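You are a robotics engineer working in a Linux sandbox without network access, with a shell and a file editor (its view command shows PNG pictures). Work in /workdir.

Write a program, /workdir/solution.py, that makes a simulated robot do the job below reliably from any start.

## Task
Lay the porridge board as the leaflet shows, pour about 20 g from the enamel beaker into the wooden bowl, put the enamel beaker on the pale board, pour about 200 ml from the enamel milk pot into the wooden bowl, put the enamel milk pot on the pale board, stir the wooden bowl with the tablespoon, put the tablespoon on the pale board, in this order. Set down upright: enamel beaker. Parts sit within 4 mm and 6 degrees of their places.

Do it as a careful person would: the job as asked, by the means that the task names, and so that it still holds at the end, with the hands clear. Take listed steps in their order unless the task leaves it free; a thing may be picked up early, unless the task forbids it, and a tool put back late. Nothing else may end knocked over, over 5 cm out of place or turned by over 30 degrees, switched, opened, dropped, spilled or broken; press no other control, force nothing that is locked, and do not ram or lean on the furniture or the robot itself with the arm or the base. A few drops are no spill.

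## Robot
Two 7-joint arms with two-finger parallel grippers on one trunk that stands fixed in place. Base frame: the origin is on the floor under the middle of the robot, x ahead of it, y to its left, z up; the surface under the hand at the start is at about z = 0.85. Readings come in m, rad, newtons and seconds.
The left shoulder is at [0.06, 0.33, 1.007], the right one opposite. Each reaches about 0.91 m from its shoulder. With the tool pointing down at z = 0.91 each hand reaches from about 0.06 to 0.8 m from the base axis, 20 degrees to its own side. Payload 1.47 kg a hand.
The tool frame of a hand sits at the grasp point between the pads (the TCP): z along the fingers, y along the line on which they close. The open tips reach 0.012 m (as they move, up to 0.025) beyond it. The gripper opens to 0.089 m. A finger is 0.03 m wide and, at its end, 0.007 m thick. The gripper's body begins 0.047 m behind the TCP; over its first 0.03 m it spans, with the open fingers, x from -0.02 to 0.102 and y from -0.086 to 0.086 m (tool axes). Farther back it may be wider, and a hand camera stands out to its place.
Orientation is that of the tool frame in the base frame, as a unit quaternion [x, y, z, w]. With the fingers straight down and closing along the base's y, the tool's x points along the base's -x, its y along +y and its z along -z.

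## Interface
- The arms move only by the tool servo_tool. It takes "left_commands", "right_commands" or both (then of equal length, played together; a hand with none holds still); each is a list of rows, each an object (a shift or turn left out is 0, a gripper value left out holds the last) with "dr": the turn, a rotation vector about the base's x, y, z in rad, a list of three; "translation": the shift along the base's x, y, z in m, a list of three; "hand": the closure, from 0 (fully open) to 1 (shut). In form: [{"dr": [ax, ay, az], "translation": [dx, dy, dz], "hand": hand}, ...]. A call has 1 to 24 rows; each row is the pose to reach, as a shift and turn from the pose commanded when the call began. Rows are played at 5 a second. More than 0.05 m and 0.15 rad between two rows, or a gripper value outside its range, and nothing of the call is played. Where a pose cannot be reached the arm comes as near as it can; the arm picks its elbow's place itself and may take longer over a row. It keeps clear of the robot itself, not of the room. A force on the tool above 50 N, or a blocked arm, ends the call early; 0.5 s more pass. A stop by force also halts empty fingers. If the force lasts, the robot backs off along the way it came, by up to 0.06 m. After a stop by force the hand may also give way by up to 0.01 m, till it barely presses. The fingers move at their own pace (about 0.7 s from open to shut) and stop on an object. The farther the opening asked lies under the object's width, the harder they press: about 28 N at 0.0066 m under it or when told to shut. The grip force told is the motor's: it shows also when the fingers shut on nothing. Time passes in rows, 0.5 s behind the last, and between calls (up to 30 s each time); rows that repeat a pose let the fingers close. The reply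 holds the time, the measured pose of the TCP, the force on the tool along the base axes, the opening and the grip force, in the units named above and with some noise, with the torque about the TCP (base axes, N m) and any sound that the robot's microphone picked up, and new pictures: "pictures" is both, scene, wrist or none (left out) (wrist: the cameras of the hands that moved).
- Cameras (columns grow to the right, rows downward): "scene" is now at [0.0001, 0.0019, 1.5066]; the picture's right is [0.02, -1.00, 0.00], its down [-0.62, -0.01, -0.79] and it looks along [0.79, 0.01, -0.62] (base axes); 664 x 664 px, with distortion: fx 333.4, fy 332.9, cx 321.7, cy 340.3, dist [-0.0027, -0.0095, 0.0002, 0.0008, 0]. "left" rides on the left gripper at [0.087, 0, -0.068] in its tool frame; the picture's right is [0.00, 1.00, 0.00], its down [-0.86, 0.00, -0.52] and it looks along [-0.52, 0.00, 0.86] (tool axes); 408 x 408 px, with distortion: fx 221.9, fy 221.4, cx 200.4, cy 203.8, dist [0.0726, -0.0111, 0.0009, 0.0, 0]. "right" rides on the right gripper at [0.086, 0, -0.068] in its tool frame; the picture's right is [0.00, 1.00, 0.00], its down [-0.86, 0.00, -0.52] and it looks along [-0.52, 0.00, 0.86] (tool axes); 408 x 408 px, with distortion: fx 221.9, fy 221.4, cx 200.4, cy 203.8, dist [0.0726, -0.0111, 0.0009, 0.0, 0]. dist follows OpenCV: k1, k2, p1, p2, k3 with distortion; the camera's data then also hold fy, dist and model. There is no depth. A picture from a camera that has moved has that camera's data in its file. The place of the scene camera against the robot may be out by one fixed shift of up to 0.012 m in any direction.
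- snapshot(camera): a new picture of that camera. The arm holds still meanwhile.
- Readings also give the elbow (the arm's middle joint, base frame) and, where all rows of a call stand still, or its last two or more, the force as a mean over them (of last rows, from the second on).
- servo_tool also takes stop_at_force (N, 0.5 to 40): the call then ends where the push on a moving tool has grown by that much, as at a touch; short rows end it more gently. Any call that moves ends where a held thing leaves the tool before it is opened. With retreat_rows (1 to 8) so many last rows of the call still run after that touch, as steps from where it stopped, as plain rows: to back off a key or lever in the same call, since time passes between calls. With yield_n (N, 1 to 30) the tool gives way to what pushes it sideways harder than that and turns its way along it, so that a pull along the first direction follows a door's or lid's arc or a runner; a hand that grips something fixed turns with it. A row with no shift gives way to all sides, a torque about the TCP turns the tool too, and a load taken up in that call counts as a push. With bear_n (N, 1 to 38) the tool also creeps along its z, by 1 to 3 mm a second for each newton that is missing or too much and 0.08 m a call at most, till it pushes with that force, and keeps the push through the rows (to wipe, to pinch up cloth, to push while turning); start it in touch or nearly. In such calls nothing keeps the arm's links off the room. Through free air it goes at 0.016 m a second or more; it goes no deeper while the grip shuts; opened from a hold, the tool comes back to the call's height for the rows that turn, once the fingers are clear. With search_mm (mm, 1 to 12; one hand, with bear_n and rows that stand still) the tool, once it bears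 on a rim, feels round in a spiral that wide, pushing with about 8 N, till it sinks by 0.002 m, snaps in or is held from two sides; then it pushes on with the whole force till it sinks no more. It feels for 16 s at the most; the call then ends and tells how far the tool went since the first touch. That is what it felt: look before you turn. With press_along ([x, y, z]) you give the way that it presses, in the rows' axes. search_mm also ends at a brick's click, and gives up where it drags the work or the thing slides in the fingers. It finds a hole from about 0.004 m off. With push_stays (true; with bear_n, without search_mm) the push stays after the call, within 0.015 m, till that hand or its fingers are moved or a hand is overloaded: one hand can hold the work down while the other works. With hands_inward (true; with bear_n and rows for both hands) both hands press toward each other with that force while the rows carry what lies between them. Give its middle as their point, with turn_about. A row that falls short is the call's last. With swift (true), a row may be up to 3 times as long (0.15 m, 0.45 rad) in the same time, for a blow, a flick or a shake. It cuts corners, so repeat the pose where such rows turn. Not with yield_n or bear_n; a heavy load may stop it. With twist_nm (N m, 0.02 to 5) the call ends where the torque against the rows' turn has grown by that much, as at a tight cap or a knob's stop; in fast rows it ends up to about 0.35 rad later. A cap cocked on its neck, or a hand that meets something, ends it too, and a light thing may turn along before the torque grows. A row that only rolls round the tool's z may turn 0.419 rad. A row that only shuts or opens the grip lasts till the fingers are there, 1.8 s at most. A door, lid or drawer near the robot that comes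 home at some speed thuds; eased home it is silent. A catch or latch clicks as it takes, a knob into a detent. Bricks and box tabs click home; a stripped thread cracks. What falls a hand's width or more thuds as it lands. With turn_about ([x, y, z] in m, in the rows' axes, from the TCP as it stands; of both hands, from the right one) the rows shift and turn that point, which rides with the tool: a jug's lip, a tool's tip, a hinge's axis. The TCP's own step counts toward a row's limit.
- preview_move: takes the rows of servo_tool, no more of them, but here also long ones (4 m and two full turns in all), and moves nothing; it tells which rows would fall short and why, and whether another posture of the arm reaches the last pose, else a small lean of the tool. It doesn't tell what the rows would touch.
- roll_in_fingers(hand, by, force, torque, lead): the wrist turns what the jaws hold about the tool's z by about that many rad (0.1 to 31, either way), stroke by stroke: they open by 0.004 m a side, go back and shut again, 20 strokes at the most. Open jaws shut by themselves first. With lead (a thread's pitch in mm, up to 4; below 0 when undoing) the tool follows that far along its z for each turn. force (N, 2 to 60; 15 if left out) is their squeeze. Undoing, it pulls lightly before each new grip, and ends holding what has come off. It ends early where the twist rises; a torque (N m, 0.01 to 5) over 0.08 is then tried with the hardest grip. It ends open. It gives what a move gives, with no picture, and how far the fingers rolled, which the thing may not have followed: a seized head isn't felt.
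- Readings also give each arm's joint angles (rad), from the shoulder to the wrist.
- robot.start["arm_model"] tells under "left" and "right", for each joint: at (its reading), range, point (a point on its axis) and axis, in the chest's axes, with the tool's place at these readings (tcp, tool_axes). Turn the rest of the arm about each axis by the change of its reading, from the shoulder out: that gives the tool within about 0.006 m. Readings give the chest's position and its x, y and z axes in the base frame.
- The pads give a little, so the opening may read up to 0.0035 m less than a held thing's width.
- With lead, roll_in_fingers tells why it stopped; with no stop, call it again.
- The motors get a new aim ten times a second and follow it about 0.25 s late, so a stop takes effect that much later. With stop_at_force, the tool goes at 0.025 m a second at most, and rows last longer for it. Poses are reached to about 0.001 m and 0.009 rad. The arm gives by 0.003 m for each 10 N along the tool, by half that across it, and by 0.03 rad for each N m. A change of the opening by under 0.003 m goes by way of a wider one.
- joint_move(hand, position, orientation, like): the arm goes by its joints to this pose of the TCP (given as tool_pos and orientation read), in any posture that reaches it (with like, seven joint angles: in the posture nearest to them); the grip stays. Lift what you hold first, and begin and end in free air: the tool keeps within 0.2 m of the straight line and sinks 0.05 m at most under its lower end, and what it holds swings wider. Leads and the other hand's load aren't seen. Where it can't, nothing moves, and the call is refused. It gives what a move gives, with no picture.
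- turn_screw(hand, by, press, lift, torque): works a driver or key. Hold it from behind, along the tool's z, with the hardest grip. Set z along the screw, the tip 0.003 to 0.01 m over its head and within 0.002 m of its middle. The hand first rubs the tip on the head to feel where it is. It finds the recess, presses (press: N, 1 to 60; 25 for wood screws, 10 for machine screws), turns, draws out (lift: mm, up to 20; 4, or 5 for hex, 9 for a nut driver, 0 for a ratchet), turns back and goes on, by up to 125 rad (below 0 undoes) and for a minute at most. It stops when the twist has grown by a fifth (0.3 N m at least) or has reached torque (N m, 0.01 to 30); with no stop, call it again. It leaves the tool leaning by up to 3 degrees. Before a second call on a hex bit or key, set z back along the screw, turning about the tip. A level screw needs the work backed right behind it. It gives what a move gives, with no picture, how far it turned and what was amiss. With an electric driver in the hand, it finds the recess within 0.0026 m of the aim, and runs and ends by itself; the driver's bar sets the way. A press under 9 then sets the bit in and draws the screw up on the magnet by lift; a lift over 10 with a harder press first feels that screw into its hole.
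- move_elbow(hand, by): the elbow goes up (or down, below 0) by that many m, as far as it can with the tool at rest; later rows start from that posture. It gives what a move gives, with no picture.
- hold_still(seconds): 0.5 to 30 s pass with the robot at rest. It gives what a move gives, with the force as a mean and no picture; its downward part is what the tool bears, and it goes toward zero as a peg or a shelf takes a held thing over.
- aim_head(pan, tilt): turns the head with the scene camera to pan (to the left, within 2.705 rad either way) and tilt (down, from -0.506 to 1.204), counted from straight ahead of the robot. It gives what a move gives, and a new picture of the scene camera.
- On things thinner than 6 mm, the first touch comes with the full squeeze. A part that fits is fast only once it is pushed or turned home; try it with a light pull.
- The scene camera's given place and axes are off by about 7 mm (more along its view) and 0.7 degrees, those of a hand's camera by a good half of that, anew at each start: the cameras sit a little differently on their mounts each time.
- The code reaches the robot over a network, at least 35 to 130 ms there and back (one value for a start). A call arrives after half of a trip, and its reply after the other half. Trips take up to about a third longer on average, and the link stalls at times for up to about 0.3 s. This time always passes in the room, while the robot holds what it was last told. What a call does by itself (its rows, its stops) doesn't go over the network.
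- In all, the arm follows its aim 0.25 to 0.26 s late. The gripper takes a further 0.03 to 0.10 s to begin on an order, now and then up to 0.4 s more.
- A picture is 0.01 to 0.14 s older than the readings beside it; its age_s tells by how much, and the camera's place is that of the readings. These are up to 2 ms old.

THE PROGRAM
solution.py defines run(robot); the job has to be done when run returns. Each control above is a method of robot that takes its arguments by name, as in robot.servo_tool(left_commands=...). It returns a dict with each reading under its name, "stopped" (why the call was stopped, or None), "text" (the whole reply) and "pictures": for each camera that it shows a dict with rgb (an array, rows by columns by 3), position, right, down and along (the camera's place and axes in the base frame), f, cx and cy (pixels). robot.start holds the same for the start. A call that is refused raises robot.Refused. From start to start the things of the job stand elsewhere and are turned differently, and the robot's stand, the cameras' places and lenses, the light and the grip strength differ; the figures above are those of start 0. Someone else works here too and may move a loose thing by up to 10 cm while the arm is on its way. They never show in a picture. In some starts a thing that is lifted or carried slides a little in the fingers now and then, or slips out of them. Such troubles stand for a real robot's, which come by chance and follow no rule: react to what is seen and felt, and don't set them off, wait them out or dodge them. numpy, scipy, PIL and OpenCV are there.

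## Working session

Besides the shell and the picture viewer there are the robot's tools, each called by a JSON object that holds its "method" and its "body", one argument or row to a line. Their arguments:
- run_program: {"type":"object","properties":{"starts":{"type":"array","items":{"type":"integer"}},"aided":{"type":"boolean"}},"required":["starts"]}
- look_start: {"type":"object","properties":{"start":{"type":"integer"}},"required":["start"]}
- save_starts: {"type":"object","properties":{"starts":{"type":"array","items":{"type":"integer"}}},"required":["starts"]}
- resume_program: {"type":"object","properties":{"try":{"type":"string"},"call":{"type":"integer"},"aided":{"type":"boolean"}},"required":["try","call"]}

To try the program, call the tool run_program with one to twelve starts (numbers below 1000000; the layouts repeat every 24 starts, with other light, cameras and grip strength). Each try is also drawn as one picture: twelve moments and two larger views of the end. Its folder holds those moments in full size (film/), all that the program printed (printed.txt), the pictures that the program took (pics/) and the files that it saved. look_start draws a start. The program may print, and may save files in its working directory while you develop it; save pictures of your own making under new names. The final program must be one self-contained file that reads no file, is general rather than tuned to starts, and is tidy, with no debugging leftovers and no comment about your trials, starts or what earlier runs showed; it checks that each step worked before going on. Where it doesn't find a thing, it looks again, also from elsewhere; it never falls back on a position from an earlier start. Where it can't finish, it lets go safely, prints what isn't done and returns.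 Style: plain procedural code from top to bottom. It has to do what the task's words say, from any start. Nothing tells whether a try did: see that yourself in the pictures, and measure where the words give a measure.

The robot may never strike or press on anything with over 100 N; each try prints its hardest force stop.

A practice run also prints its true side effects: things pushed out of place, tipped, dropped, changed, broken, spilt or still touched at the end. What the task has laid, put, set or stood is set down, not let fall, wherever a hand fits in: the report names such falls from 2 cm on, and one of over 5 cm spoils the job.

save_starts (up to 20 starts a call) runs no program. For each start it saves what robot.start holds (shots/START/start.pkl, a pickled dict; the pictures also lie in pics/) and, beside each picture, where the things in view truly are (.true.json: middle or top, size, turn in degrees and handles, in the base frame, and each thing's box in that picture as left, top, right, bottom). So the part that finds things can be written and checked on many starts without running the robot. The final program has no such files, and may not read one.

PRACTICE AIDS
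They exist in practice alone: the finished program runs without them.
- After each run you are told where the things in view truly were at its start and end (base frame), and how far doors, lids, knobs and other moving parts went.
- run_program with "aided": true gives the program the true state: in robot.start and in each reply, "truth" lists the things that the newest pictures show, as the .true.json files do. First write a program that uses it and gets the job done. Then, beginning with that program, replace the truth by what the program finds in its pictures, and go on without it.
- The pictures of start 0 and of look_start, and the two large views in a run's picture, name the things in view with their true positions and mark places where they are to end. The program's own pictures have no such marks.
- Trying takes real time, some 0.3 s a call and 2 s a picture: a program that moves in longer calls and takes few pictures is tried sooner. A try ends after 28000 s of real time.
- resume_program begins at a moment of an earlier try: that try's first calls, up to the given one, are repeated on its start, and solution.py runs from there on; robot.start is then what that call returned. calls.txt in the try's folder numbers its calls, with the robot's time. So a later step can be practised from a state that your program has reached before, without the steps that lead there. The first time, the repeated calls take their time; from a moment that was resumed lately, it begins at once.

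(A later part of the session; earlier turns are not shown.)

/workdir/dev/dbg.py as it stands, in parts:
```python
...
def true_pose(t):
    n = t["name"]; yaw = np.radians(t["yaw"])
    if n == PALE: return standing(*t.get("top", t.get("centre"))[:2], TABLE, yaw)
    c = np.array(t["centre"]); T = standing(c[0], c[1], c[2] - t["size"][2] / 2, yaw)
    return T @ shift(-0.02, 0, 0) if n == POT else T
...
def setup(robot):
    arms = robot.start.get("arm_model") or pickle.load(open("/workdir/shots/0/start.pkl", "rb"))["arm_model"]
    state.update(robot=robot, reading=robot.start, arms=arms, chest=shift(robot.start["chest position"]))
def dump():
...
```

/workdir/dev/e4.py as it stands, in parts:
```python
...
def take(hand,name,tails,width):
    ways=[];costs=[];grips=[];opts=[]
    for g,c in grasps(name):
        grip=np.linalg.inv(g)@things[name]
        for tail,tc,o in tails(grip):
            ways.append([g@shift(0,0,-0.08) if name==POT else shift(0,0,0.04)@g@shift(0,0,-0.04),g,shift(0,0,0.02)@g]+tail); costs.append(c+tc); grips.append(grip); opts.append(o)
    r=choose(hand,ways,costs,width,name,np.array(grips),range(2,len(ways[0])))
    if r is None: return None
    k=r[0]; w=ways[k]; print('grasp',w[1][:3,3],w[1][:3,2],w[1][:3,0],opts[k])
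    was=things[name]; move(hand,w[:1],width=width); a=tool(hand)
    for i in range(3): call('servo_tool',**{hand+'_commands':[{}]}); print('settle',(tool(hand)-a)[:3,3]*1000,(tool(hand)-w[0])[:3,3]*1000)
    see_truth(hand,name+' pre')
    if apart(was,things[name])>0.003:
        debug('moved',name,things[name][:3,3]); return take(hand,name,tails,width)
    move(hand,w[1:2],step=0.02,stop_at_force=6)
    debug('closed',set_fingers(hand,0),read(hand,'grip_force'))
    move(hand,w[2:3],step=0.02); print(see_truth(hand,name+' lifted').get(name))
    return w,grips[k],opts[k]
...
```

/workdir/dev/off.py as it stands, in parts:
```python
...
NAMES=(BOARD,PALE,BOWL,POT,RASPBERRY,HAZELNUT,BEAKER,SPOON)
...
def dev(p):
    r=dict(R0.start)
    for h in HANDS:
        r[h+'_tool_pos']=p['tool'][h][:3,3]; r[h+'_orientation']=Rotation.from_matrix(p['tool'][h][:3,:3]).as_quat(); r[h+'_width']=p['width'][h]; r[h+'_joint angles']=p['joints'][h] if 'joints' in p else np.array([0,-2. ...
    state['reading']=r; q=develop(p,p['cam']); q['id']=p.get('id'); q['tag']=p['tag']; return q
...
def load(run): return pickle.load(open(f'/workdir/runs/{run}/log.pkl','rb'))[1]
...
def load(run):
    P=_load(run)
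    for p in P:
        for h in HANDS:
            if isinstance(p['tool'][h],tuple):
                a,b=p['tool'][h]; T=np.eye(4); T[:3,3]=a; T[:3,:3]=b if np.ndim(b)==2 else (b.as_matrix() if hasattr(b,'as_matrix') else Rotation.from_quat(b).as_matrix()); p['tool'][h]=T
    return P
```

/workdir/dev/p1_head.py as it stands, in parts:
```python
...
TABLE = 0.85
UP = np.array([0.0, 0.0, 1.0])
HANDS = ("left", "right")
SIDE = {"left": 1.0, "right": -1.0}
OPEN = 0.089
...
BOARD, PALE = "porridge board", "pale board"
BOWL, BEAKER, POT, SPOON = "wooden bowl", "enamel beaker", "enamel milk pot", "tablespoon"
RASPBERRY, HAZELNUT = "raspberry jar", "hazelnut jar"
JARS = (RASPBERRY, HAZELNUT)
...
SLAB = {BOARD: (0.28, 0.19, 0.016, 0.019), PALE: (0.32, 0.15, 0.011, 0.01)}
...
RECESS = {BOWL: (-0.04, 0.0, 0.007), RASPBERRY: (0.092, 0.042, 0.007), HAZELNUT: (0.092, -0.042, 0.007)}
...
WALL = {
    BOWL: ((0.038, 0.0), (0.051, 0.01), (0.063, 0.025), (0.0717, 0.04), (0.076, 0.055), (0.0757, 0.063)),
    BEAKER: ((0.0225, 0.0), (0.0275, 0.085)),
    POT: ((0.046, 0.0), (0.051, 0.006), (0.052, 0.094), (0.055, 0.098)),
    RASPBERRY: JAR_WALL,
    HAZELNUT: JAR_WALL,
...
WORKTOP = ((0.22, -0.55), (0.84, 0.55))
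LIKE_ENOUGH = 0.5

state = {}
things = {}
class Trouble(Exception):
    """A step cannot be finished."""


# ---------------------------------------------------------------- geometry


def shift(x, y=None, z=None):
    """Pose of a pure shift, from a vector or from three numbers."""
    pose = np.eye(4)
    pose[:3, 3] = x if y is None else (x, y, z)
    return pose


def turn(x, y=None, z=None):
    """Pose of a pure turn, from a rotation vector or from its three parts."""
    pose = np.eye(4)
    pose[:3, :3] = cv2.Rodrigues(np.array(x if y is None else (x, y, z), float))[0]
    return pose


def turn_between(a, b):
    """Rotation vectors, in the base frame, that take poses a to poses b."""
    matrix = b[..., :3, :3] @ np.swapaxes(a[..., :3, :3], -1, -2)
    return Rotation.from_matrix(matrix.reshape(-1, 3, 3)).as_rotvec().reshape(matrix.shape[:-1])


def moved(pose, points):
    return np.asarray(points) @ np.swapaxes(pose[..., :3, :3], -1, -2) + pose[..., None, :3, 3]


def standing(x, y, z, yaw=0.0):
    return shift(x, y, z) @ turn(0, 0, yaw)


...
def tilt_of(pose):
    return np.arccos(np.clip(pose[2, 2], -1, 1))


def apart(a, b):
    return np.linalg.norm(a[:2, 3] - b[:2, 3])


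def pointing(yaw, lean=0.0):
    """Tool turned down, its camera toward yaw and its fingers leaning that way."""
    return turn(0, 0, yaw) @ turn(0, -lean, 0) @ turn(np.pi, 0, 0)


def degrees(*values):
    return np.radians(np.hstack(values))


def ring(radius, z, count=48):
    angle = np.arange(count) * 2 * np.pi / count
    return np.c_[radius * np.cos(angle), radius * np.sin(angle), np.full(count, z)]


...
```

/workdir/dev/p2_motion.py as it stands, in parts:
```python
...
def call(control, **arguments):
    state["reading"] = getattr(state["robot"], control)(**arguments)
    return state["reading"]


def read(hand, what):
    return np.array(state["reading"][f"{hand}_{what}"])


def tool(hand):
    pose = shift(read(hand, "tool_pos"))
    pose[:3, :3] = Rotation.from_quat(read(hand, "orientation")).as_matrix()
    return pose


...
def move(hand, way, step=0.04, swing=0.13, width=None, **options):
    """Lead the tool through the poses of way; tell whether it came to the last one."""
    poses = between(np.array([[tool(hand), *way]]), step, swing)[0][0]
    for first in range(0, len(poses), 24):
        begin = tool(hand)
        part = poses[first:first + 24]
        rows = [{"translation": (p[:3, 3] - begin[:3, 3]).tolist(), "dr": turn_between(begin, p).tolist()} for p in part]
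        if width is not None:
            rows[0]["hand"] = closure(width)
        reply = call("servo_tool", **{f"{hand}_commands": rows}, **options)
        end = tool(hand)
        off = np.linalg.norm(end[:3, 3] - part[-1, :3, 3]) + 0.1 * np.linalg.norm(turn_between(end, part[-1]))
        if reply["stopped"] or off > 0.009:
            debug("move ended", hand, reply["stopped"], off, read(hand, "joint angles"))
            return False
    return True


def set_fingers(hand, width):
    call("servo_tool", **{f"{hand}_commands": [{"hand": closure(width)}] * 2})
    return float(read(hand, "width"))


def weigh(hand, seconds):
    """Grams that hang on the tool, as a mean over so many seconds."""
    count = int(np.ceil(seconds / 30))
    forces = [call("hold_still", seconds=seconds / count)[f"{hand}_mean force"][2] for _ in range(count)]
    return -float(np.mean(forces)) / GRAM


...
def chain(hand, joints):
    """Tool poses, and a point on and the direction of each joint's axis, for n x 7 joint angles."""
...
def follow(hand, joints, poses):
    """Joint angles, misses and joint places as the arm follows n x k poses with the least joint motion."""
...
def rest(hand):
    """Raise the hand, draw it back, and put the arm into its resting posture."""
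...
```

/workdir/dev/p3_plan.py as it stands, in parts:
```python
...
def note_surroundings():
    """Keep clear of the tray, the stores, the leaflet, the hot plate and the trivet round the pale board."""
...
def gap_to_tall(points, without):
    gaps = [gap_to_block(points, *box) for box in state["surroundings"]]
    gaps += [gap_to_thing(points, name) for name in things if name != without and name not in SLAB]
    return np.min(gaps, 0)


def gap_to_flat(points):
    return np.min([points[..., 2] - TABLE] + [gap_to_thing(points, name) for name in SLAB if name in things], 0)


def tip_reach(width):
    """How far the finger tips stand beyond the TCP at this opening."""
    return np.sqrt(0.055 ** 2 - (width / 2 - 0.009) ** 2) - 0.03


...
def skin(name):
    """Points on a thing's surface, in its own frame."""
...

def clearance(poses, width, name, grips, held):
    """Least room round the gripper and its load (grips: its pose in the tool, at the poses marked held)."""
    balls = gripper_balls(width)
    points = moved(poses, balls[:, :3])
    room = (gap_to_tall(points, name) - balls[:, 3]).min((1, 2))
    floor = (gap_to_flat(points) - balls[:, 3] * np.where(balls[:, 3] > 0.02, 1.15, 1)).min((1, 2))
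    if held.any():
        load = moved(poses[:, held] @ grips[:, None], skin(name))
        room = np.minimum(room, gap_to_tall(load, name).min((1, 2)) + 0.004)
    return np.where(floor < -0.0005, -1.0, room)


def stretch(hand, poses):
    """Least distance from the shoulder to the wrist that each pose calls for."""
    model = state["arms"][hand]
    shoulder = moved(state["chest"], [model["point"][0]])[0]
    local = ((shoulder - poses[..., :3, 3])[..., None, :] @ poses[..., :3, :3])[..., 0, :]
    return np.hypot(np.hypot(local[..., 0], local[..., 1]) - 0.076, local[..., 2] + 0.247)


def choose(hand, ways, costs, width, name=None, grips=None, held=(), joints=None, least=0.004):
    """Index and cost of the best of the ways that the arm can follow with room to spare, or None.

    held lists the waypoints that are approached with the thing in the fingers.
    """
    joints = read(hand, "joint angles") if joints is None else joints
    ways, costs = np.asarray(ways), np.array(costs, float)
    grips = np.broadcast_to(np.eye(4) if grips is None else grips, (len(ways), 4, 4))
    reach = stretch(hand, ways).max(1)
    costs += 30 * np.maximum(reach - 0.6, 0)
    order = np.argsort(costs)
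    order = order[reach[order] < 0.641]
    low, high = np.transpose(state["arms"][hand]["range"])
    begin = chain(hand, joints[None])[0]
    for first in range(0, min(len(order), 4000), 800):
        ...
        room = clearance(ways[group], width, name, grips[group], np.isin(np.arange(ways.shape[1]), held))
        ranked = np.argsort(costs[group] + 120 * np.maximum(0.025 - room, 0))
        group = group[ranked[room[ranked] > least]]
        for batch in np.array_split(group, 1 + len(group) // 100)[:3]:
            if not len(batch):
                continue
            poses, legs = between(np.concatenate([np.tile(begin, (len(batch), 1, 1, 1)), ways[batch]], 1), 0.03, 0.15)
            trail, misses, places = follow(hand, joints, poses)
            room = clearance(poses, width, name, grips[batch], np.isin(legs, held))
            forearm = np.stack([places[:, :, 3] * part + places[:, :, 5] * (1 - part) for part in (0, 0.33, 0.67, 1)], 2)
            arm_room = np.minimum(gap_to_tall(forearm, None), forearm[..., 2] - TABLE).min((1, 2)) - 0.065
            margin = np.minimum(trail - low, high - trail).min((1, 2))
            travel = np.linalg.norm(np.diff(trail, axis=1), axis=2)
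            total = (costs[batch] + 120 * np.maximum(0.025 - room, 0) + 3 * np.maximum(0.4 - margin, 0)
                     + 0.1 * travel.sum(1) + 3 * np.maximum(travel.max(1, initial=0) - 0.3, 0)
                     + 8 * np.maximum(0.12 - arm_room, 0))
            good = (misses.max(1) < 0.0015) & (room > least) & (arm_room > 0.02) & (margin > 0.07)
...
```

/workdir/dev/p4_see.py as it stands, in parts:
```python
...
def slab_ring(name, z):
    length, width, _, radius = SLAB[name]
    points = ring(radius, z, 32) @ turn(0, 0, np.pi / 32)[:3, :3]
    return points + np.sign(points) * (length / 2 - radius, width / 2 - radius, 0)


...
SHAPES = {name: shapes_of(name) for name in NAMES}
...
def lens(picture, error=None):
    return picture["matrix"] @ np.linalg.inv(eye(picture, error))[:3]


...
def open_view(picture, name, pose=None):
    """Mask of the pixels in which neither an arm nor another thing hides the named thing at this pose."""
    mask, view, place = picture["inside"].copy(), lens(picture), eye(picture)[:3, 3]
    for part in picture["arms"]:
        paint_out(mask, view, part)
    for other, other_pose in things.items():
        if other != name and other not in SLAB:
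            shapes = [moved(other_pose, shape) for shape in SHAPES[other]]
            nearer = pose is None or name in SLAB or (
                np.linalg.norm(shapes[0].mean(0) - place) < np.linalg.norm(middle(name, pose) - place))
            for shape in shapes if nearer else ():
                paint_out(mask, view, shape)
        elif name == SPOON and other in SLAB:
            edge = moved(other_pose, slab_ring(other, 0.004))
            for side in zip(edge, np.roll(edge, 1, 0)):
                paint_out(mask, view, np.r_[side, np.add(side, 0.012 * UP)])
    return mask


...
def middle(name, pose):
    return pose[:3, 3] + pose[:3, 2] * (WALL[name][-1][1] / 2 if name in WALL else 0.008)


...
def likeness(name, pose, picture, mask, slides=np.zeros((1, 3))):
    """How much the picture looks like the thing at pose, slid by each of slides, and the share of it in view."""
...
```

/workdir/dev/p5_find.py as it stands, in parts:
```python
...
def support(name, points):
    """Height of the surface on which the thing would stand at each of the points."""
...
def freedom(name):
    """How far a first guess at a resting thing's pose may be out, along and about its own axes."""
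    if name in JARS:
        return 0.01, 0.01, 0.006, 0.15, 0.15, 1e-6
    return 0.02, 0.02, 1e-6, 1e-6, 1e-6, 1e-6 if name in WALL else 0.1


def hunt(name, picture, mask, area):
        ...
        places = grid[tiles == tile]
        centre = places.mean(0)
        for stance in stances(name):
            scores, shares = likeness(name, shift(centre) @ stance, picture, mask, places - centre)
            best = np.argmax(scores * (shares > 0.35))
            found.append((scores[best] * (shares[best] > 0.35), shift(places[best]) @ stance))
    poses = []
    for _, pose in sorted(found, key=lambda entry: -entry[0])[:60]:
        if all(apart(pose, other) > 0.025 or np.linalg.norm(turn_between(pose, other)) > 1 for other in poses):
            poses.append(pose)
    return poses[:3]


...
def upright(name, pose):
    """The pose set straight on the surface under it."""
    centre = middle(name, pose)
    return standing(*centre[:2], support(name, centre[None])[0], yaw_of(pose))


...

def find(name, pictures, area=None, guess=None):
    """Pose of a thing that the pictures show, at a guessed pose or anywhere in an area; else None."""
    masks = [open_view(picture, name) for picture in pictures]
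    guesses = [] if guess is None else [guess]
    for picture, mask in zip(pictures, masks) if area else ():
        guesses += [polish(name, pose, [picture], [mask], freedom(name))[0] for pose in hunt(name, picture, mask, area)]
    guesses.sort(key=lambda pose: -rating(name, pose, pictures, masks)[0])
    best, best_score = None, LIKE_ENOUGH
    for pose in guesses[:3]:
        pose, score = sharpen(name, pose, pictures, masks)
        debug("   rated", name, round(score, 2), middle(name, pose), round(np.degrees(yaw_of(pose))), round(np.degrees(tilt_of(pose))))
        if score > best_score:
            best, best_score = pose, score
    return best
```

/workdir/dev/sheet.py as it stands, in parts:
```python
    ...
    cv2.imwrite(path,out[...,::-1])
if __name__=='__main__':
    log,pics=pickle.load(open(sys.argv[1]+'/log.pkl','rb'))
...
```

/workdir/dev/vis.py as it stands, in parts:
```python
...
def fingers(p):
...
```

```bash
cd /workdir && cat > dev/p6_look.py <<'E'
# ---------------------------------------------------------------- looking round


def bearing(hand, point):
    """Direction from the hand's shoulder to a point."""
    return np.arctan2(point[1] - 0.33 * SIDE[hand], point[0] - 0.06)


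def around(point, reach):
    return np.asarray(point[:2]) - reach, np.asarray(point[:2]) + reach


def look(hand, point, distance=0.25, yaw=None, lean=30):
    """Picture of a point from the hand's camera, as nearly from the asked side as the arm can manage."""
    yaw = bearing(hand, point) if yaw is None else yaw
    ways, costs = [], []
    for aside in (0, 20, -20, 40, -40, 70, -70):
        for more in (0, 10, -10, 20, 30):
            pose = pointing(yaw + np.radians(aside), np.radians(lean + more))
            pose[:3, 3] = point - pose[:3, :3] @ ((0.087, 0, -0.068) + distance * np.array([-0.36, 0, 0.93]))
            ways.append([pose])
            costs.append(abs(aside) / 30 + abs(more) / 20)
    for _ in range(2):
        best = choose(hand, ways, costs, OPEN, least=0.008)
        if best and move(hand, ways[best[0]], width=OPEN):
            return take_picture(hand)
        rest(hand)
    return None


def sweep(hand):
    """Points from whose views the hand's camera covers its half of the worktop."""
    return [np.array([x, y * SIDE[hand], TABLE]) for x, y in ((0.66, 0.11), (0.66, 0.34), (0.46, 0.34))]


def search(name, hand=None):
    """Find a thing with the hands' cameras, where it was last and then all over; return the picture of it."""
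    last = middle(name, things[name]) if name in things else None
    views = [(each, point, 0.33, None) for each in HANDS for point in sweep(each) + [np.array([0.4, 0.1 * SIDE[each], TABLE])]]
    if last is not None:
        hand = hand or ("left" if last[1] > -0.05 else "right")
        views.sort(key=lambda view: np.linalg.norm(view[1] - last))
        views = [(hand, last, 0.25, None), (hand, last, 0.33, bearing(hand, last) - 0.8 * SIDE[hand])] + views
    for hand, point, distance, yaw in views:
        rest(other(hand))
        picture = look(hand, point, distance, yaw)
        if picture is None:
            continue
        pose = find(name, [picture], guess=things[name], least=SURE[name]) if name in things else None
        pose = find(name, [picture], around(point, 0.2)) if pose is None else pose
        if pose is not None:
            things[name] = pose
            return picture
    raise Trouble(f"the {name} is nowhere to be seen")


def find_boards():
    """Find both boards with the head's camera, turning the head if need be."""
    for pan, tilt in ((0.0, 0.8), (0.3, 0.6), (-0.3, 0.6), (0.0, 1.0)):
        call("aim_head", pan=pan, tilt=tilt)
        overview = take_picture("scene")
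        poses = {name: find(name, [overview], WORKTOP) for name in SLAB}
        if all(pose is not None for pose in poses.values()):
            things.update(poses)
            return overview
    raise Trouble("the two boards are not to be seen")


def survey():
    """Learn how the cameras sit on their mounts, from many views of the boards, and where everything is."""
    for _ in range(3):
        for hand in HANDS:
            rest(hand)
        things.clear()
        state["surroundings"] = []
        overview = find_boards()
        note_surroundings()
        pictures = []
        for hand in HANDS:
            for yaw, lean, distance in ((-1.8, 40, 0.27), (-0.9, 25, 0.3), (0.0, 45, 0.33)):
                pictures.append(look(hand, things[BOARD][:3, 3], distance, yaw * SIDE[hand], lean))
            pictures += [look(hand, point, 0.3) for point in sweep(hand)]
            rest(hand)
        pictures = [picture for picture in pictures if picture]
        if calibrate([overview] + pictures):
            break
    else:
        raise Trouble("the cameras do not agree on where the boards are")
    note_surroundings()
    for name in NAMES[2:]:
        pose = find(name, [overview] + pictures, WORKTOP, scouts=[overview], least=SURE[name])
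        pose = find(name, pictures, WORKTOP) if pose is None else pose
        if pose is not None:
            things[name] = pose
    calibrate([overview] + pictures, (0.004, 0.003, 0.002))
    for name in NAMES:
        if name not in things:
            search(name)


def calibrate(pictures, reaches=(0.028, 0.02, 0.012, 0.006, 0.003, 0.003)):
    """Fit the cameras' mounts together with the boards; tell whether all pictures agree with the result."""
    boards = {name: things[name] for name in SLAB}
    things.update(fit(boards, pictures, {name: freedom(name) for name in SLAB}, reaches, (*HANDS, "scene"))[0])
    debug("calibrated", {k: np.round(v, 4) for k, v in state["errors"].items()})
    return not any(missing(BOARD, picture, 0.75) for picture in pictures)


def missing(name, picture, least=0.45):
    """Whether the picture has a free view of the thing's place and does not show the thing there."""
    if (lens(picture) @ np.append(middle(name, things[name]), 1))[2] < 0.03:
        return False
    score, share = likeness(name, things[name], picture, open_view(picture, name, things[name]))
    debug("   there?", name, picture["camera"], "%.2f %.2f" % (score[0], share[0])) if score[0] < least + 0.15 and share[0] > 0.5 else None
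    return share[0] > 0.6 and score[0] < least * (0.5 + 0.5 * share[0])


def keep_track():
    """Check in the head's picture that everything is where it was, and follow what has been moved."""
    overview = take_picture("scene")
    for name in NAMES:
        if name != state["held"] and missing(name, overview, 0.8 if name == BOARD else 0.6 if name in (PALE, BOWL, POT) else 0.45):
            pose = find(name, [overview], around(middle(name, things[name]), 0.13))
            debug("moved:", name, None if pose is None else middle(name, pose))
            things[name] = things[name] if pose is None else pose
            if state["held"] is None:
                rest(search(name)["camera"])
    return overview


E
cat > dev/p7_handle.py <<'E'
# ---------------------------------------------------------------- taking and setting down

# Opening on the way in and out, and the narrowest and widest opening of a proper hold.
FINGERS = {
    BOWL: (0.035, 0.003, 0.012), POT: (0.035, 0.003, 0.014), BEAKER: (0.085, 0.046, 0.058),
    RASPBERRY: (0.066, 0.041, 0.053), HAZELNUT: (0.066, 0.041, 0.053), SPOON: (0.04, 0.005, 0.019),
}
# Heights at which a thing's lowest point clears the boards, the bowl and the pot.
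LEVELS = (0.888, 0.938, 0.975)


def grasps(name):
    """Tool poses in the thing's frame at which it can be held, each with a cost."""
    found = []
    if name == SPOON:
        for yaw, lean, cost in ((0, 30, 0), (0, 15, 0.3), (0, 42, 0.3), (0, 0, 0.8), (180, 0, 1), (180, 20, 1.5)):
            lean = np.radians(lean)
            tip = shift(-0.045, 0, 0.002 + 0.015 * np.sin(lean)) @ pointing(np.radians(yaw), lean)
            found.append((tip @ shift(-0.011 * np.sign(lean) * 0, 0, -tip_reach(0.013)), cost))
        return found
    for yaw in degrees(range(0, 360, 15)):
        if name in JARS:
            leans = (52, 64, 76) if tilt_of(things[name]) > 0.7 else (0, 20, 38, 52)
            found += [(shift(0, 0, 0.036) @ pointing(yaw, np.radians(lean)) @ shift(0, 0, -0.008), abs(lean - 20) / 60)
                      for lean in leans]
        if name == BEAKER:
            found += [(shift(0, 0, 0.062) @ pointing(yaw, np.radians(lean)) @ shift(0, 0, -0.006), abs(lean - 68) / 25)
                      for lean in (45, 58, 68)]
        for side in (np.pi / 2, -np.pi / 2):
            if name == BOWL:
                rim = turn(0, 0, yaw) @ shift(0.0715, 0, 0.049) @ turn(0, np.radians(20), 0)
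                found += [(rim @ pointing(side, lean) @ shift(0, 0, -0.01), 2 * lean) for lean in degrees(0, 20)]
            if name == POT and abs(np.cos(yaw)) < 0.75:
                rim = turn(0, 0, yaw) @ shift(0.0515, 0, 0.084)
                found += [(rim @ pointing(side, lean) @ shift(0, 0, -0.008), 1.5 * lean + abs(np.cos(yaw)) / 2)
                          for lean in degrees(0, 20)]
    return found


def away(poses):
    """The two tool poses by which the open fingers leave each of the poses, or come to it in reverse."""
    near = poses @ shift(0, 0, -0.035)
    slope = np.hypot(poses[..., 0, 2], poses[..., 1, 2])
    near[..., 2, 3] += 0.05 * np.maximum(slope - 0.5, 0)
    return np.stack([near, shift(0, 0, 0.03) @ near @ shift(0, 0, -0.01)], -3)


def raised(name, poses, level):
    """The thing's poses lifted, if need be, until its lowest point is at the level."""
    poses = np.array(poses)
    poses[..., 2, 3] += np.maximum(level - moved(poses, skin(name))[..., 2].min(-1), 0)
    return poses


def carrying(name, start, goals, levels):
    """Ways (as poses of the thing) from a start up to a level, across, and down to each goal; and their costs."""
    poses, costs = goals
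    ways = [np.stack([np.broadcast_to(raised(name, start, level), poses.shape), raised(name, poses, level), poses], 1)
            for level in levels]
    swing = np.linalg.norm(turn_between(start, poses), axis=1)
    return np.concatenate(ways), np.concatenate([costs + 0.25 * swing + 4 * (level - levels[0]) for level in levels])


def turned(places, costs, step=30):
    """Goals that are each of the places turned all round, with the places' costs."""
    yaws = np.array([turn(0, 0, yaw) for yaw in degrees(range(0, 360, step))])
    return (np.array(places)[:, None] @ yaws).reshape(-1, 4, 4), np.repeat(costs, len(yaws))


def plan_grasp(hand, name, routes):
    """The best grasp after which the arm can follow one of routes(grip): its tool pose and cost, or None."""
    width, heads = FINGERS[name][0], []
    for grasp, cost in grasps(name):
        pose = things[name] @ grasp
        head = np.r_[away(pose)[::-1], [pose, shift(0.02 * UP) @ pose]]
        room = clearance(head[None], width, name, None, np.zeros(4, bool))[0]
        if room > 0.003 and stretch(hand, head).max() < 0.64:
            heads.append((head, np.linalg.inv(grasp), cost + 60 * max(0.02 - room, 0)))
    ways, costs, grips = [], [], []
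    for head, grip, cost in heads:
        poses, route_costs = routes(grip)
        ways.append(np.concatenate([np.broadcast_to(head, (len(poses), 4, 4, 4)), poses @ np.linalg.inv(grip)], 1))
        costs.append(cost + route_costs + 0.15 * np.linalg.norm(turn_between(pointing(bearing(hand, head[0, :3, 3])), head[0])))
        grips.append(np.broadcast_to(grip, (len(poses), 4, 4)))
    if not ways:
        return None
    ways, costs, grips = map(np.concatenate, (ways, costs, grips))
    best = choose(hand, ways, costs, width, name, grips, range(3, ways.shape[1]))
    return best and (ways[best[0], 2], best[1])


def check_hold():
    """Look at the held thing and note how it sits in the fingers; return the picture."""
    hand, name, grip = state["hand"], state["held"], state["grip"]
    if not FINGERS[name][1] < read(hand, "width") < FINGERS[name][2]:
        raise Slipped(f"the {name} is not in the fingers")
    picture, pose = take_picture(hand), tool(hand)
    mask = open_view(picture, name, pose @ grip)
    slides = np.mgrid[-4:5, 0:1, -4:5].reshape(3, -1).T * 0.002
    angles = degrees(range(-30, 31, 3))
    scores = np.array([likeness(name, pose @ turn(0, angle, 0) @ grip, picture, mask, slides @ pose[:3, :3].T)[0]
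                       * np.exp(-0.3 * abs(angle) - 6 * np.linalg.norm(slides, axis=1)) for angle in angles])
    angle, slide = np.unravel_index(np.argmax(scores), scores.shape)
    grip = shift(slides[slide]) @ turn(0, angles[angle], 0) @ grip
    free = (0.005, 0.001, 0.005, 0.1 if name in (BOWL, POT) else 0.02, 0.1, 0.05 if name in (BOWL, POT, SPOON) else 0.02)
    fitted = fit({name: pose @ grip}, [picture], {name: free}, (0.008, 0.005, 0.003, 0.002), pivots={name: np.linalg.inv(grip)})[0][name]
    score = likeness(name, fitted, picture, open_view(picture, name, fitted))[0][0]
    debug_hold(name, pose, state["grip"], fitted, score, picture)
    if score > 0.35:
        state["grip"] = np.linalg.inv(pose) @ fitted
    things[name] = pose @ state["grip"]
    return picture


def carry(poses, step=0.03, swing=0.12):
    """Lead the held thing through the poses."""
    hand, name = state["hand"], state["held"]
    arrived = move(hand, np.asarray(poses) @ np.linalg.inv(state["grip"]), step, swing)
    things[name] = tool(hand) @ state["grip"]
    if not arrived:
        raise Slipped(f"the {name} could not be carried all the way")


def release():
    """Open the fingers and take the hand clear."""
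    hand, name = state["hand"], state["held"]
    things[name] = tool(hand) @ state["grip"]
    set_fingers(hand, FINGERS[name][0])
    state["held"] = None
    way = away(tool(hand))
    move(hand, [*way, shift(0.03 * UP) @ way[1]], 0.02)


def grasp(hand, name, pose, picture):
    """Look once more from close by, then close the fingers at the pose and lift; tell whether that worked."""
    before = things[name]
    if not move(hand, away(pose)[1:], width=FINGERS[name][0]):
        return False
    close_up = take_picture(hand)
    after = None if missing(name, close_up, 0.55) else find(name, [picture, close_up], guess=before)
    if after is None:
        return False
    things[name] = after
    change = turn_between(before, after)
    if apart(before, after) > 0.015 or np.linalg.norm(change) > 0.3:
        return False
    pose = shift(middle(name, after)) @ turn(change) @ shift(-middle(name, before)) @ pose
    near = away(pose)[0]
    move(hand, [near], 0.02)
    move(hand, [near])
    state.update(hand=hand, held=name, grip=np.linalg.inv(pose) @ after)
    if move(hand, [pose], 0.006, stop_at_force=5) and FINGERS[name][1] < set_fingers(hand, 0) < FINGERS[name][2]:
        state["grip"] = np.linalg.inv(pose) @ after
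        debug("grasped", name, read(hand, "width"), (tool(hand) - pose)[:3, 3])
        carry([shift(0.015 * UP) @ after], 0.01)
        check_hold()
        return True
    release()
    things[name] = after
    return False


def take(name, routes, hands=HANDS):
    """Take a thing so that one of routes(grip) can follow, first bringing it within better reach if need be."""
    for _ in range(8):
        for hand in HANDS:
            rest(hand)
        keep_track()
        for ways, candidates in ((routes, hands), (relay_routes(name), HANDS)):
            plans = {hand: plan_grasp(hand, name, ways) for hand in candidates}
            plans = {hand: plan for hand, plan in plans.items() if plan}
            if plans:
                break
        else:
            raise Trouble(f"neither hand can get at the {name}")
        hand = min(plans, key=lambda each: plans[each][1])
        for _ in range(3):
            picture = search(name, hand)
            plan = picture["camera"] == hand and plan_grasp(hand, name, ways)
            if not plan or grasp(hand, name, plan[0], picture):
                break
        if state["held"] and ways is routes:
            return
        if state["held"] and not set_down(lambda: relay_goals(name)):
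            raise Trouble(f"there is no room to set the {name} down")
    raise Trouble(f"the {name} could not be taken")


def relay_goals(name):
    """Free places on the table in front, where both hands reach well."""
    places, costs = [], []
    for x in (0.3, 0.36, 0.42):
        for y in np.arange(-0.25, 0.4, 0.07):
            points = np.r_[ring(0.1 if name in (SPOON, BOWL, POT) else 0.05, 0, 16), [(0, 0, 0)]] + (x, y, TABLE + 0.01)
            if gap_to_tall(points, name).min() > 0.02 and gap_to_flat(points).min() > 0.009:
                places.append(shift(x, y, TABLE))
                costs.append(8 * np.hypot(x - 0.38, y - 0.15))
    poses, costs = turned(np.reshape(places, (-1, 4, 4))[np.argsort(costs)[:6]], np.sort(costs)[:6])
    if name == SPOON:
        costs = costs + 2 * (1 - poses[:, :2, 0] @ (0.8, -0.6))
    return poses, costs


def relay_routes(name):
    goals = relay_goals(name)
    return lambda grip: carrying(name, things[name], goals, LEVELS[2:])


def set_down(goals):
    """Carry the held thing to one of goals(), set it down there and let go; tell whether one was in reach."""
    hand, name = state["hand"], state["held"]
    for _ in range(4):
        keep_track()
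        poses, costs = carrying(name, things[name], goals(), LEVELS)
        ways = poses @ np.linalg.inv(state["grip"])
        ways = np.concatenate([ways, away(ways[:, -1])], 1)
        best = choose(hand, ways, costs, FINGERS[name][0], name, state["grip"], range(3), travel=[1], least=0.002)
        if not best:
            return False
        *way, goal = poses[best[0]]
        carry([*way, shift(0.02 * UP) @ goal])
        picture = check_hold()
        if name in RECESS and support(name, goal[None, :3, 3])[0] > TABLE:
            board = things[BOARD]
            if missing(BOARD, picture, 0.7):
                continue
            things[BOARD] = fit({BOARD: board}, [picture], {BOARD: (0.001, 0.001, 1e-6, 1e-6, 1e-6, 0.005)})[0][BOARD]
            goal = things[BOARD] @ np.linalg.inv(board) @ goal
        lower(goal)
        release()
        return True
    return False


def lower(goal):
    """Bring the held thing down on the goal until it bears on something."""
    hand, name = state["hand"], state["held"]
    above = shift((0.014 if name in JARS else 0.012) * UP) @ goal
    carry([above], 0.01, 0.06)
    carry([above], 0.01, 0.06)
    move(hand, [shift(-0.035 * UP) @ tool(hand)], 0.0025, stop_at_force=4)
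    height = (tool(hand) @ state["grip"])[2, 3] - goal[2, 3]
    debug("lowered", name, "%.4f" % height, (tool(hand) @ state["grip"] - goal)[:2, 3], state["reading"]["stopped"] is not None)
    if name in JARS and height > 0.005 and goal[2, 3] > TABLE:
        call("servo_tool", **{f"{hand}_commands": [{}] * 5}, bear_n=8, search_mm=4, press_along=(-UP).tolist())
        debug("felt", state["reading"]["text"][:400], (tool(hand) @ state["grip"] - goal)[:3, 3])


E
cat > dev/p8_steps.py <<'E'
# ---------------------------------------------------------------- the job


def put(name, goals, in_place):
    """Set a thing, held or not, on one of goals(), until a look shows that it is in its place."""
    for _ in range(6):
        try:
            if state["held"] is None:
                take(name, lambda grip: carrying(name, things[name], goals(), LEVELS[2:]))
            hand = state["hand"]
            if not set_down(goals) and not set_down(lambda: relay_goals(name)):
                raise Trouble(f"there is no room to set the {name} down")
        except Slipped as trouble:
            recover(trouble)
            continue
        if in_place(name, hand):
            return
    raise Trouble(f"the {name} would not come to its place")


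def recover(trouble):
    """Get the hand free after a slip or a blocked move, setting down whatever it still holds."""
    debug("recover", trouble)
    hand, name = state["hand"], state["held"]
    if name and FINGERS[name][1] < read(hand, "width") < FINGERS[name][2]:
        try:
            check_hold()
            if set_down(lambda: relay_goals(name)):
                return
        except Slipped:
            pass
        if FINGERS[name][1] < read(hand, "width") < FINGERS[name][2]:
            move(hand, [shift(-0.25 * UP) @ tool(hand)], 0.004, stop_at_force=4)
    if state["held"]:
        release()
        things[name] = upright(name, things[name])
        rest(search(name, hand)["camera"])


def recess(name):
    return turned([things[BOARD] @ shift(RECESS[name])], [0.0], 15 if name in JARS else 30)


def in_recess(name, hand):
    """Look from two sides whether a part sits level in the middle of its recess."""
    first = search(name, hand)
    point = middle(name, things[name])
    second = look(first["camera"], point, 0.25, bearing(first["camera"], point) - 1.0 * SIDE[first["camera"]], 50)
    free = {BOARD: freedom(BOARD), name: (0.005, 0.005, 0.002, 0.05, 0.05, 1e-6)}
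    things.update(fit({BOARD: things[BOARD], name: things[name]}, [first, second] if second else [first], free)[0])
    off = (np.linalg.inv(things[BOARD]) @ things[name])[:3, 3] - RECESS[name]
    debug("in recess?", name, off, np.degrees(tilt_of(things[name])))
    return np.linalg.norm(off) < 0.003 and tilt_of(things[name]) < np.radians(4.5)


def lay(name):
    put(name, lambda: recess(name), in_recess)


def pale_places(name):
    """Places on the pale board, cheapest where they leave most room for the other tools."""
    board = things[PALE] @ turn(0, 0, 0 if things[PALE][0, 1] > 0 else np.pi) @ shift(0, 0, SLAB[PALE][2])
    best = {BEAKER: (0.02, 0.035), POT: (-0.095, -0.005), SPOON: (0.055, -0.045)}[name]
    spots = np.array([(x, y) for x in np.arange(-0.125, 0.13, 0.015) for y in np.arange(-0.055, 0.06, 0.01)])
    poses, costs = turned([board @ shift(*spot, 0) for spot in spots], 12 * np.linalg.norm(spots - best, axis=1),
                          15 if name == SPOON else 30)
    points = moved(poses, skin(name))
    foot = points[:, skin(name)[:, 2] < 0.01]
    edge = (np.array(SLAB[PALE][:2]) / 2 - np.abs(moved(np.linalg.inv(board), foot)[..., :2])).min((1, 2))
    room = gap_to_tall(points, name).min(1)
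    costs = costs + 60 * np.maximum(0.014 - edge, 0) + 60 * np.maximum(0.025 - room, 0)
    order = np.flatnonzero((edge > 0.002) & (room > 0.006))
    order = order[np.argsort(costs[order])]
    order = np.r_[order[:24], order[24::max(1, len(order) // 100)]]
    return poses[order], costs[order]


def on_pale_board(name, hand):
    search(name, hand)
    local = np.linalg.inv(things[PALE]) @ things[name]
    debug("on pale?", name, local[:3, 3])
    return (np.abs(local[:2, 3]) < np.array(SLAB[PALE][:2]) / 2 - 0.015).all() and tilt_of(local) < 0.1


def put_away(name):
    put(name, lambda: pale_places(name), on_pale_board)


def pouring(name, grip, headings, tilts):
    """Poses (headings x tilts) of a vessel that tips into the bowl toward each heading."""
    tool_axes = np.linalg.inv(grip)
    toward = -tool_axes[:2, 3] if name == POT else tool_axes[:2, 2]
    lip = turn(0, 0, np.arctan2(toward[1], toward[0])) @ shift(WALL[name][-1][0], 0, WALL[name][-1][1])
    angles, aheads, heights = np.transpose(LIP_PATH[name])
    tipped = [shift(np.interp(tilt, angles, aheads), 0, np.interp(tilt, angles, heights)) @ turn(0, np.radians(tilt), 0)
              for tilt in tilts]
    return np.array([standing(*things[BOWL][:3, 3], heading) for heading in headings])[:, None] @ tipped @ np.linalg.inv(lip)


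def stirring(headings, slopes):
    """Poses of the spoon above the bowl and with its tip on the bowl's floor, for each heading and slope."""
    poses = np.array([standing(*things[BOWL][:3, 3], heading) @ shift(0, 0, 0.0125) @ turn(0, slope, 0) @ shift(-0.099, 0, -0.014)
                      for heading in headings for slope in slopes])
    return np.stack([shift(0.075 * UP) @ poses, poses], 1)


def use_routes(name, grip):
    """Ways of a tool from where it is to its work at the bowl, and their costs."""
    headings = degrees(range(0, 360, 15))
    if name == SPOON:
        work = stirring(headings, degrees(62, 52))
    else:
        work = pouring(name, grip, headings, [point[0] for point in LIP_PATH[name]])
    start = raised(name, things[name], LEVELS[2])
    over = raised(name, work[:, 0], LEVELS[2])
    costs = 0.25 * np.linalg.norm(turn_between(start, over), axis=1)
    return np.concatenate([np.broadcast_to(start, (len(work), 1, 4, 4)), over[:, None], work], 1), costs


def bring_to_bowl(name):
    """Take a tool and hold it over the bowl; return the heading that its work is planned for."""
    for _ in range(4):
        try:
            take(name, lambda grip: use_routes(name, grip), ["left"])
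            keep_track()
            poses, costs = use_routes(name, state["grip"])
            best = choose(state["hand"], poses @ np.linalg.inv(state["grip"]), costs, float(read(state["hand"], "width")),
                          name, state["grip"], range(poses.shape[1]), least=0.002)
            if not best:
                raise Slipped(f"the {name} sits badly in the fingers")
            carry(poses[best[0], :3], 0.025, 0.1)
            return poses[best[0], 2:]
        except Slipped as trouble:
            recover(trouble)
    raise Trouble(f"the {name} could not be brought to the bowl")


def use(name):
    work = bring_to_bowl(name)
    carry(work[1:]); check_hold()
    carry(work[::-1][1:])


LIP_PATH = {
    BEAKER: ((0, -0.01, 0.17), (60, -0.01, 0.122), (90, -0.012, 0.086), (115, -0.005, 0.09)),
    POT: ((0, -0.03, 0.175), (45, 0.015, 0.145), (70, 0.025, 0.11), (88, 0.025, 0.085)),
}
STEPS = [(f"lay the {name} on the porridge board", lay, name) for name in RECESS] + [
    ("pour 20 g from the enamel beaker", use, BEAKER), ("put the enamel beaker on the pale board", put_away, BEAKER),
    ("pour 200 ml from the enamel milk pot", use, POT), ("put the enamel milk pot on the pale board", put_away, POT),
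    ("stir the wooden bowl", use, SPOON), ("put the tablespoon on the pale board", put_away, SPOON)]


def run(robot):
    state.update(robot=robot, reading=robot.start, arms=robot.start["arm_model"], chest=shift(robot.start["chest position"]),
                 errors={camera: np.zeros(6) for camera in (*HANDS, "scene")}, hand="left", held=None)
    done = 0
    try:
        survey()
        for text, step, name in STEPS:
            debug("STEP", text)
            step(name)
            done += 1
    except (Trouble, robot.Refused) as trouble:
        print(f"Stopped: {trouble}.")
        recover(trouble)
    for hand in HANDS:
        rest(hand)
    for text, _, _ in STEPS[done:]:
        print(f"Not done: {text}.")
E
python3 - <<'E'
s=open('/workdir/dev/p1_head.py').read()
s=s.replace('''    """A step cannot be finished."""
''','''    """A step cannot be finished."""


class Slipped(Trouble):
    """A held thing is lost or cannot go on; it may be taken afresh."""
''')
s=s.replace("LIKE_ENOUGH = 0.5\n",'''# Likeness in the pictures from which a thing may be there, and from which it surely is.
LIKE_ENOUGH = 0.55
SURE = {name: 0.65 if name == SPOON else 0.72 for name in NAMES}
''')
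open('/workdir/dev/p1_head.py','w').write(s)
s=open('/workdir/dev/p2_motion.py').read()
s=s.replace('''def tool(hand):''','''def other(hand):
    return HANDS[hand == "left"]


def tool(hand):''')
open('/workdir/dev/p2_motion.py','w').write(s)
s=open('/workdir/dev/p4_see.py').read()
s=s.replace('for other, other_pose in things.items():','for each, its_pose in things.items():').replace('if other != name and other not in SLAB:','if each != name and each not in SLAB:').replace('moved(other_pose, shape) for shape in SHAPES[other]','moved(its_pose, shape) for shape in SHAPES[each]').replace('name == SPOON and other in SLAB','name == SPOON and each in SLAB').replace('moved(other_pose, slab_ring(other, 0.004))','moved(its_pose, slab_ring(each, 0.004))')
open('/workdir/dev/p4_see.py','w').write(s)
s=open('/workdir/dev/p5_find.py').read()
s=s.replace('def find(name, pictures, area=None, guess=None):','def find(name, pictures, area=None, guess=None, scouts=None, least=LIKE_ENOUGH):')
s=s.replace('''    """Pose of a thing that the pictures show, at a guessed pose or anywhere in an area; else None."""''','''    """Pose of a thing that the pictures show, at a guessed pose or anywhere in an area; else None.

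    The area is searched in the scouts, or else in all of the pictures.
    """''')
s=s.replace('''    for picture, mask in zip(pictures, masks) if area else ():
''','''    for picture in (scouts or pictures) if area else ():
        mask = open_view(picture, name)
''').replace('best, best_score = None, LIKE_ENOUGH','best, best_score = None, least')
s=s.replace("apart(pose, other) > 0.025 or np.linalg.norm(turn_between(pose, other)) > 1 for other in poses","apart(pose, kept) > 0.025 or np.linalg.norm(turn_between(pose, kept)) > 1 for kept in poses")
open('/workdir/dev/p5_find.py','w').write(s)
s=open('/workdir/dev/p3_plan.py').read()
s=s.replace('''def clearance(poses, width, name, grips, held):''','''def clearance(poses, width, name, grips, held, extra=0.0):''')
s=s.replace('''    room = (gap_to_tall(points, name) - balls[:, 3]).min((1, 2))''','''    room = (gap_to_tall(points, name) - balls[:, 3]).min(2)''')
s=s.replace('''        room = np.minimum(room, gap_to_tall(load, name).min((1, 2)) + 0.004)
    return np.where(floor < -0.0005, -1.0, room)''','''        room[:, held] = np.minimum(room[:, held], gap_to_tall(load, name).min(2) + 0.004)
    return np.where(floor < -0.0005, -1.0, (room - extra).min(1))''')
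s=s.replace('held=(), joints=None, least=0.004):','held=(), travel=(), least=0.004):')
s=s.replace('''    held lists the waypoints that are approached with the thing in the fingers.''','''    held lists the waypoints that are approached with the thing in the fingers, travel those that are
    approached with more room to spare.''')
s=s.replace('''    joints = read(hand, "joint angles") if joints is None else joints
''','''    joints = read(hand, "joint angles")
''')
s=s.replace('room = clearance(poses, width, name, grips[batch], np.isin(legs, held))','room = clearance(poses, width, name, grips[batch], np.isin(legs, held), 0.012 * np.isin(legs, travel))')
open('/workdir/dev/p3_plan.py','w').write(s)
E
cat > dev/mock.py <<'E'
# kinematic stand-in: perception replaced by the truth
exec(open('/workdir/dev/off.py').read())
import json,glob
VERB=False
class Refused(Exception): pass
class Mock:
    Refused=Refused
    def __init__(s,k):
        s.start=pickle.load(open(f'/workdir/shots/{k}/start.pkl','rb')); s.q={h:np.array(s.start[h+'_joint angles']) for h in HANDS}; s.w={h:OPEN for h in HANDS}; s.t=0
    def reply(s):
        r={'stopped':None,'time':s.t,'text':''}
        for h in HANDS:
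            T=chain(h,s.q[h][None])[0][0]; r[h+'_tool_pos']=T[:3,3]; r[h+'_orientation']=Rotation.from_matrix(T[:3,:3]).as_quat(); r[h+'_joint angles']=s.q[h]; r[h+'_width']=s.w[h]; r[h+'_mean force']=np.zeros(3)
        return r
    def servo_tool(s,**k):
        for h in HANDS:
            if h+'_commands' in k:
                T=chain(h,s.q[h][None])[0][0]; P=[]
                for row in k[h+'_commands']:
                    p=turn(row.get('dr',[0,0,0]))@T; p[:3,3]=T[:3,3]+row.get('translation',[0,0,0]); P.append(p)
                    if 'hand' in row: s.w[h]=OPEN*(1-row['hand']) if row['hand']<1 else np.mean(FINGERS[state['held']][1:])
                if k.get('stop_at_force')==4:
                    n=state['held']; z=(T@state['grip'])[:3,3]; P=[shift(0,0,support(n,z[None])[0]-z[2])@T]
                s.q[h]=follow(h,s.q[h],np.array([P]))[0][0,-1]; s.t+=0.2*len(P)+0.5
        return s.reply()
    def joint_move(s,hand,like,**k): s.q[hand]=np.array(like); s.t+=3; return s.reply()
    def hold_still(s,seconds): s.t+=seconds; return s.reply()
def truth_of(k):
    d=json.load(open(glob.glob(f'/workdir/shots/{k}/pics/*scene.true.json')[0])); d=d if isinstance(d,list) else d['things']
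    T={}
    for t in d:
        if t['name'] in NAMES:
            T[t['name']]=true_pose(t)
            if t['name'] in JARS and t.get('tilt',0)>45:
                T[t['name']]=shift(*t['centre'])@turn(0,0,np.radians(LY[k]))@turn(0,np.pi/2,0)@shift(0,0,-0.026)
    if PALE not in T: T[PALE]=standing(0.725,0.39,TABLE,-np.pi/2)
    return T
LY={5:-90,8:180}
def survey():
    for h in HANDS: rest(h)
    things.clear(); things.update(TRUE); note_surroundings()
def keep_track(): pass
def take_picture(c): return {'camera':c}
def missing(*a): return False
def find(name,pictures,area=None,guess=None,**k): return things[name]
def check_hold(): things[state['held']]=tool(state['hand'])@state['grip']
def fit(poses,*a,**k): return poses,1
def debug(*a):
    if VERB: print('[%.0f|%.1f]'%(state['reading']['time'],time.time()-T0),*a)
    if a[0]=='chose' and a[2]: OUT.append(f"{a[1][0]}{float(a[3].split()[1]):.1f}/{float(a[3].split()[3])*1000:.0f}")
    if a[0]=='grasped': OUT.append('G')
    if a[0]=='STEP': OUT.append('\n    '+a[1][:34].ljust(34))
    if a[0] in('recover','move ended'): OUT.append(str(a))
def trial(k,change=None):
    global TRUE,OUT
    TRUE=truth_of(k); OUT=[]; t=time.time()
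    if change: change(TRUE)
    r=Mock(k); run(r); print(k,'sim %.0f cpu %.0f'%(r.t,time.time()-t),*OUT,flush=True)
if __name__=='__main__':
    VERB=len(sys.argv)>2
    for k in eval(sys.argv[1]): trial(k)
E
python3 dev/mock.py "[0]" v
```

```text
[6|0.0] STEP lay the wooden bowl on the porridge board
[6|2.3] chose left wooden bowl cost 0.44 room 0.030 arm 0.182 margin 0.61 jerk 0.14 reach 0.377 of 89
[6|3.7] chose right wooden bowl cost 0.91 room 0.047 arm 0.187 margin 0.88 jerk 0.17 reach 0.602 of 78
[6|3.9] chose left None cost 0.10 room 0.096 arm 0.280 margin 0.49 jerk 0.10 reach 0.276 of 30
[8|6.1] chose left wooden bowl cost 0.40 room 0.030 arm 0.182 margin 0.50 jerk 0.14 reach 0.377 of 88
[14|6.2] grasped wooden bowl 0.0075 [-0. -0.  0.]
[15|6.6] chose left wooden bowl cost 0.13 room 0.046 arm 0.177 margin 0.64 jerk 0.10 reach 0.339 of 24
[20|6.7] move ended left None 0.02300002020130518 [-0.3224 -0.2526  0.701   2.5034  0.5629  0.5745  0.7369]
[20|6.7] lowered wooden bowl 0.0000 [-0.  0.] False
[22|7.0] chose left None cost 0.11 room 0.088 arm 0.280 margin 0.65 jerk 0.08 reach 0.318 of 34
[25|7.2] chose left None cost 0.22 room 0.077 arm 0.212 margin 0.61 jerk 0.19 reach 0.387 of 23
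[27|7.2] in recess? wooden bowl [-0. -0.  0.] 2.699869328381916e-06
[27|7.2] STEP lay the raspberry jar on the porridge board
[32|9.8] chose left raspberry jar cost 0.54 room 0.028 arm 0.123 margin 0.91 jerk 0.15 reach 0.558 of 85
[32|10.2] chose left None cost 0.14 room 0.119 arm 0.250 margin 0.86 jerk 0.11 reach 0.428 of 34
[34|12.6] chose left raspberry jar cost 0.46 room 0.028 arm 0.122 margin 1.08 jerk 0.10 reach 0.544 of 86
[40|12.7] grasped raspberry jar 0.047 [-0.  0. -0.]
[41|13.1] chose left raspberry jar cost 0.64 room 0.028 arm 0.122 margin 1.27 jerk 0.10 reach 0.544 of 20
[48|13.3] move ended left None 0.021000010280262885 [ 0.0162  0.4371  0.6319  1.8775 -0.1653  0.5946 -0.3629]
[48|13.3] lowered raspberry jar 0.0000 [-0.  0.] False
[50|13.5] chose left None cost 0.07 room 0.073 arm 0.223 margin 0.95 jerk 0.07 reach 0.402 of 35
[51|13.6] chose left None cost 0.22 room 0.055 arm 0.199 margin 0.93 jerk 0.31 reach 0.466 of 19
[54|13.6] in recess? raspberry jar [-0. -0.  0.] 1.4787793334710982e-06
[54|13.6] STEP lay the hazelnut jar on the porridge board
[59|15.5] chose left hazelnut jar cost 1.40 room 0.024 arm 0.099 margin 0.84 jerk 0.25 reach 0.551 of 83
[59|15.7] no way right hazelnut jar 24 0
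[59|16.0] chose left None cost 0.20 room 0.109 arm 0.228 margin 0.91 jerk 0.13 reach 0.513 of 29
[62|17.6] chose left hazelnut jar cost 1.24 room 0.024 arm 0.092 margin 1.01 jerk 0.14 reach 0.551 of 79
[67|17.7] grasped hazelnut jar 0.047 [-0. -0. -0.]
[68|18.1] chose left hazelnut jar cost 0.88 room 0.024 arm 0.125 margin 1.01 jerk 0.18 reach 0.551 of 14
[75|18.2] move ended left None 0.021000006871853508 [ 0.5741  0.3506  0.4194  1.9192 -0.9487  1.0831  2.0406]
[75|18.2] lowered hazelnut jar 0.0000 [-0.  0.] False
[78|18.5] chose left None cost 0.24 room 0.079 arm 0.259 margin 0.73 jerk 0.17 reach 0.346 of 32
[80|18.7] chose left None cost 0.59 room 0.051 arm 0.210 margin 0.69 jerk 0.40 reach 0.414 of 20
[82|18.8] in recess? hazelnut jar [-0. -0.  0.] 0.0
[82|18.8] STEP pour 20 g from the enamel beaker
[87|20.9] chose left enamel beaker cost 3.25 room 0.014 arm 0.062 margin 0.68 jerk 0.24 reach 0.572 of 32
[87|21.1] chose left None cost 0.25 room 0.109 arm 0.230 margin 0.88 jerk 0.21 reach 0.528 of 24
[91|23.0] chose left enamel beaker cost 4.06 room 0.006 arm 0.085 margin 0.90 jerk 0.34 reach 0.558 of 30
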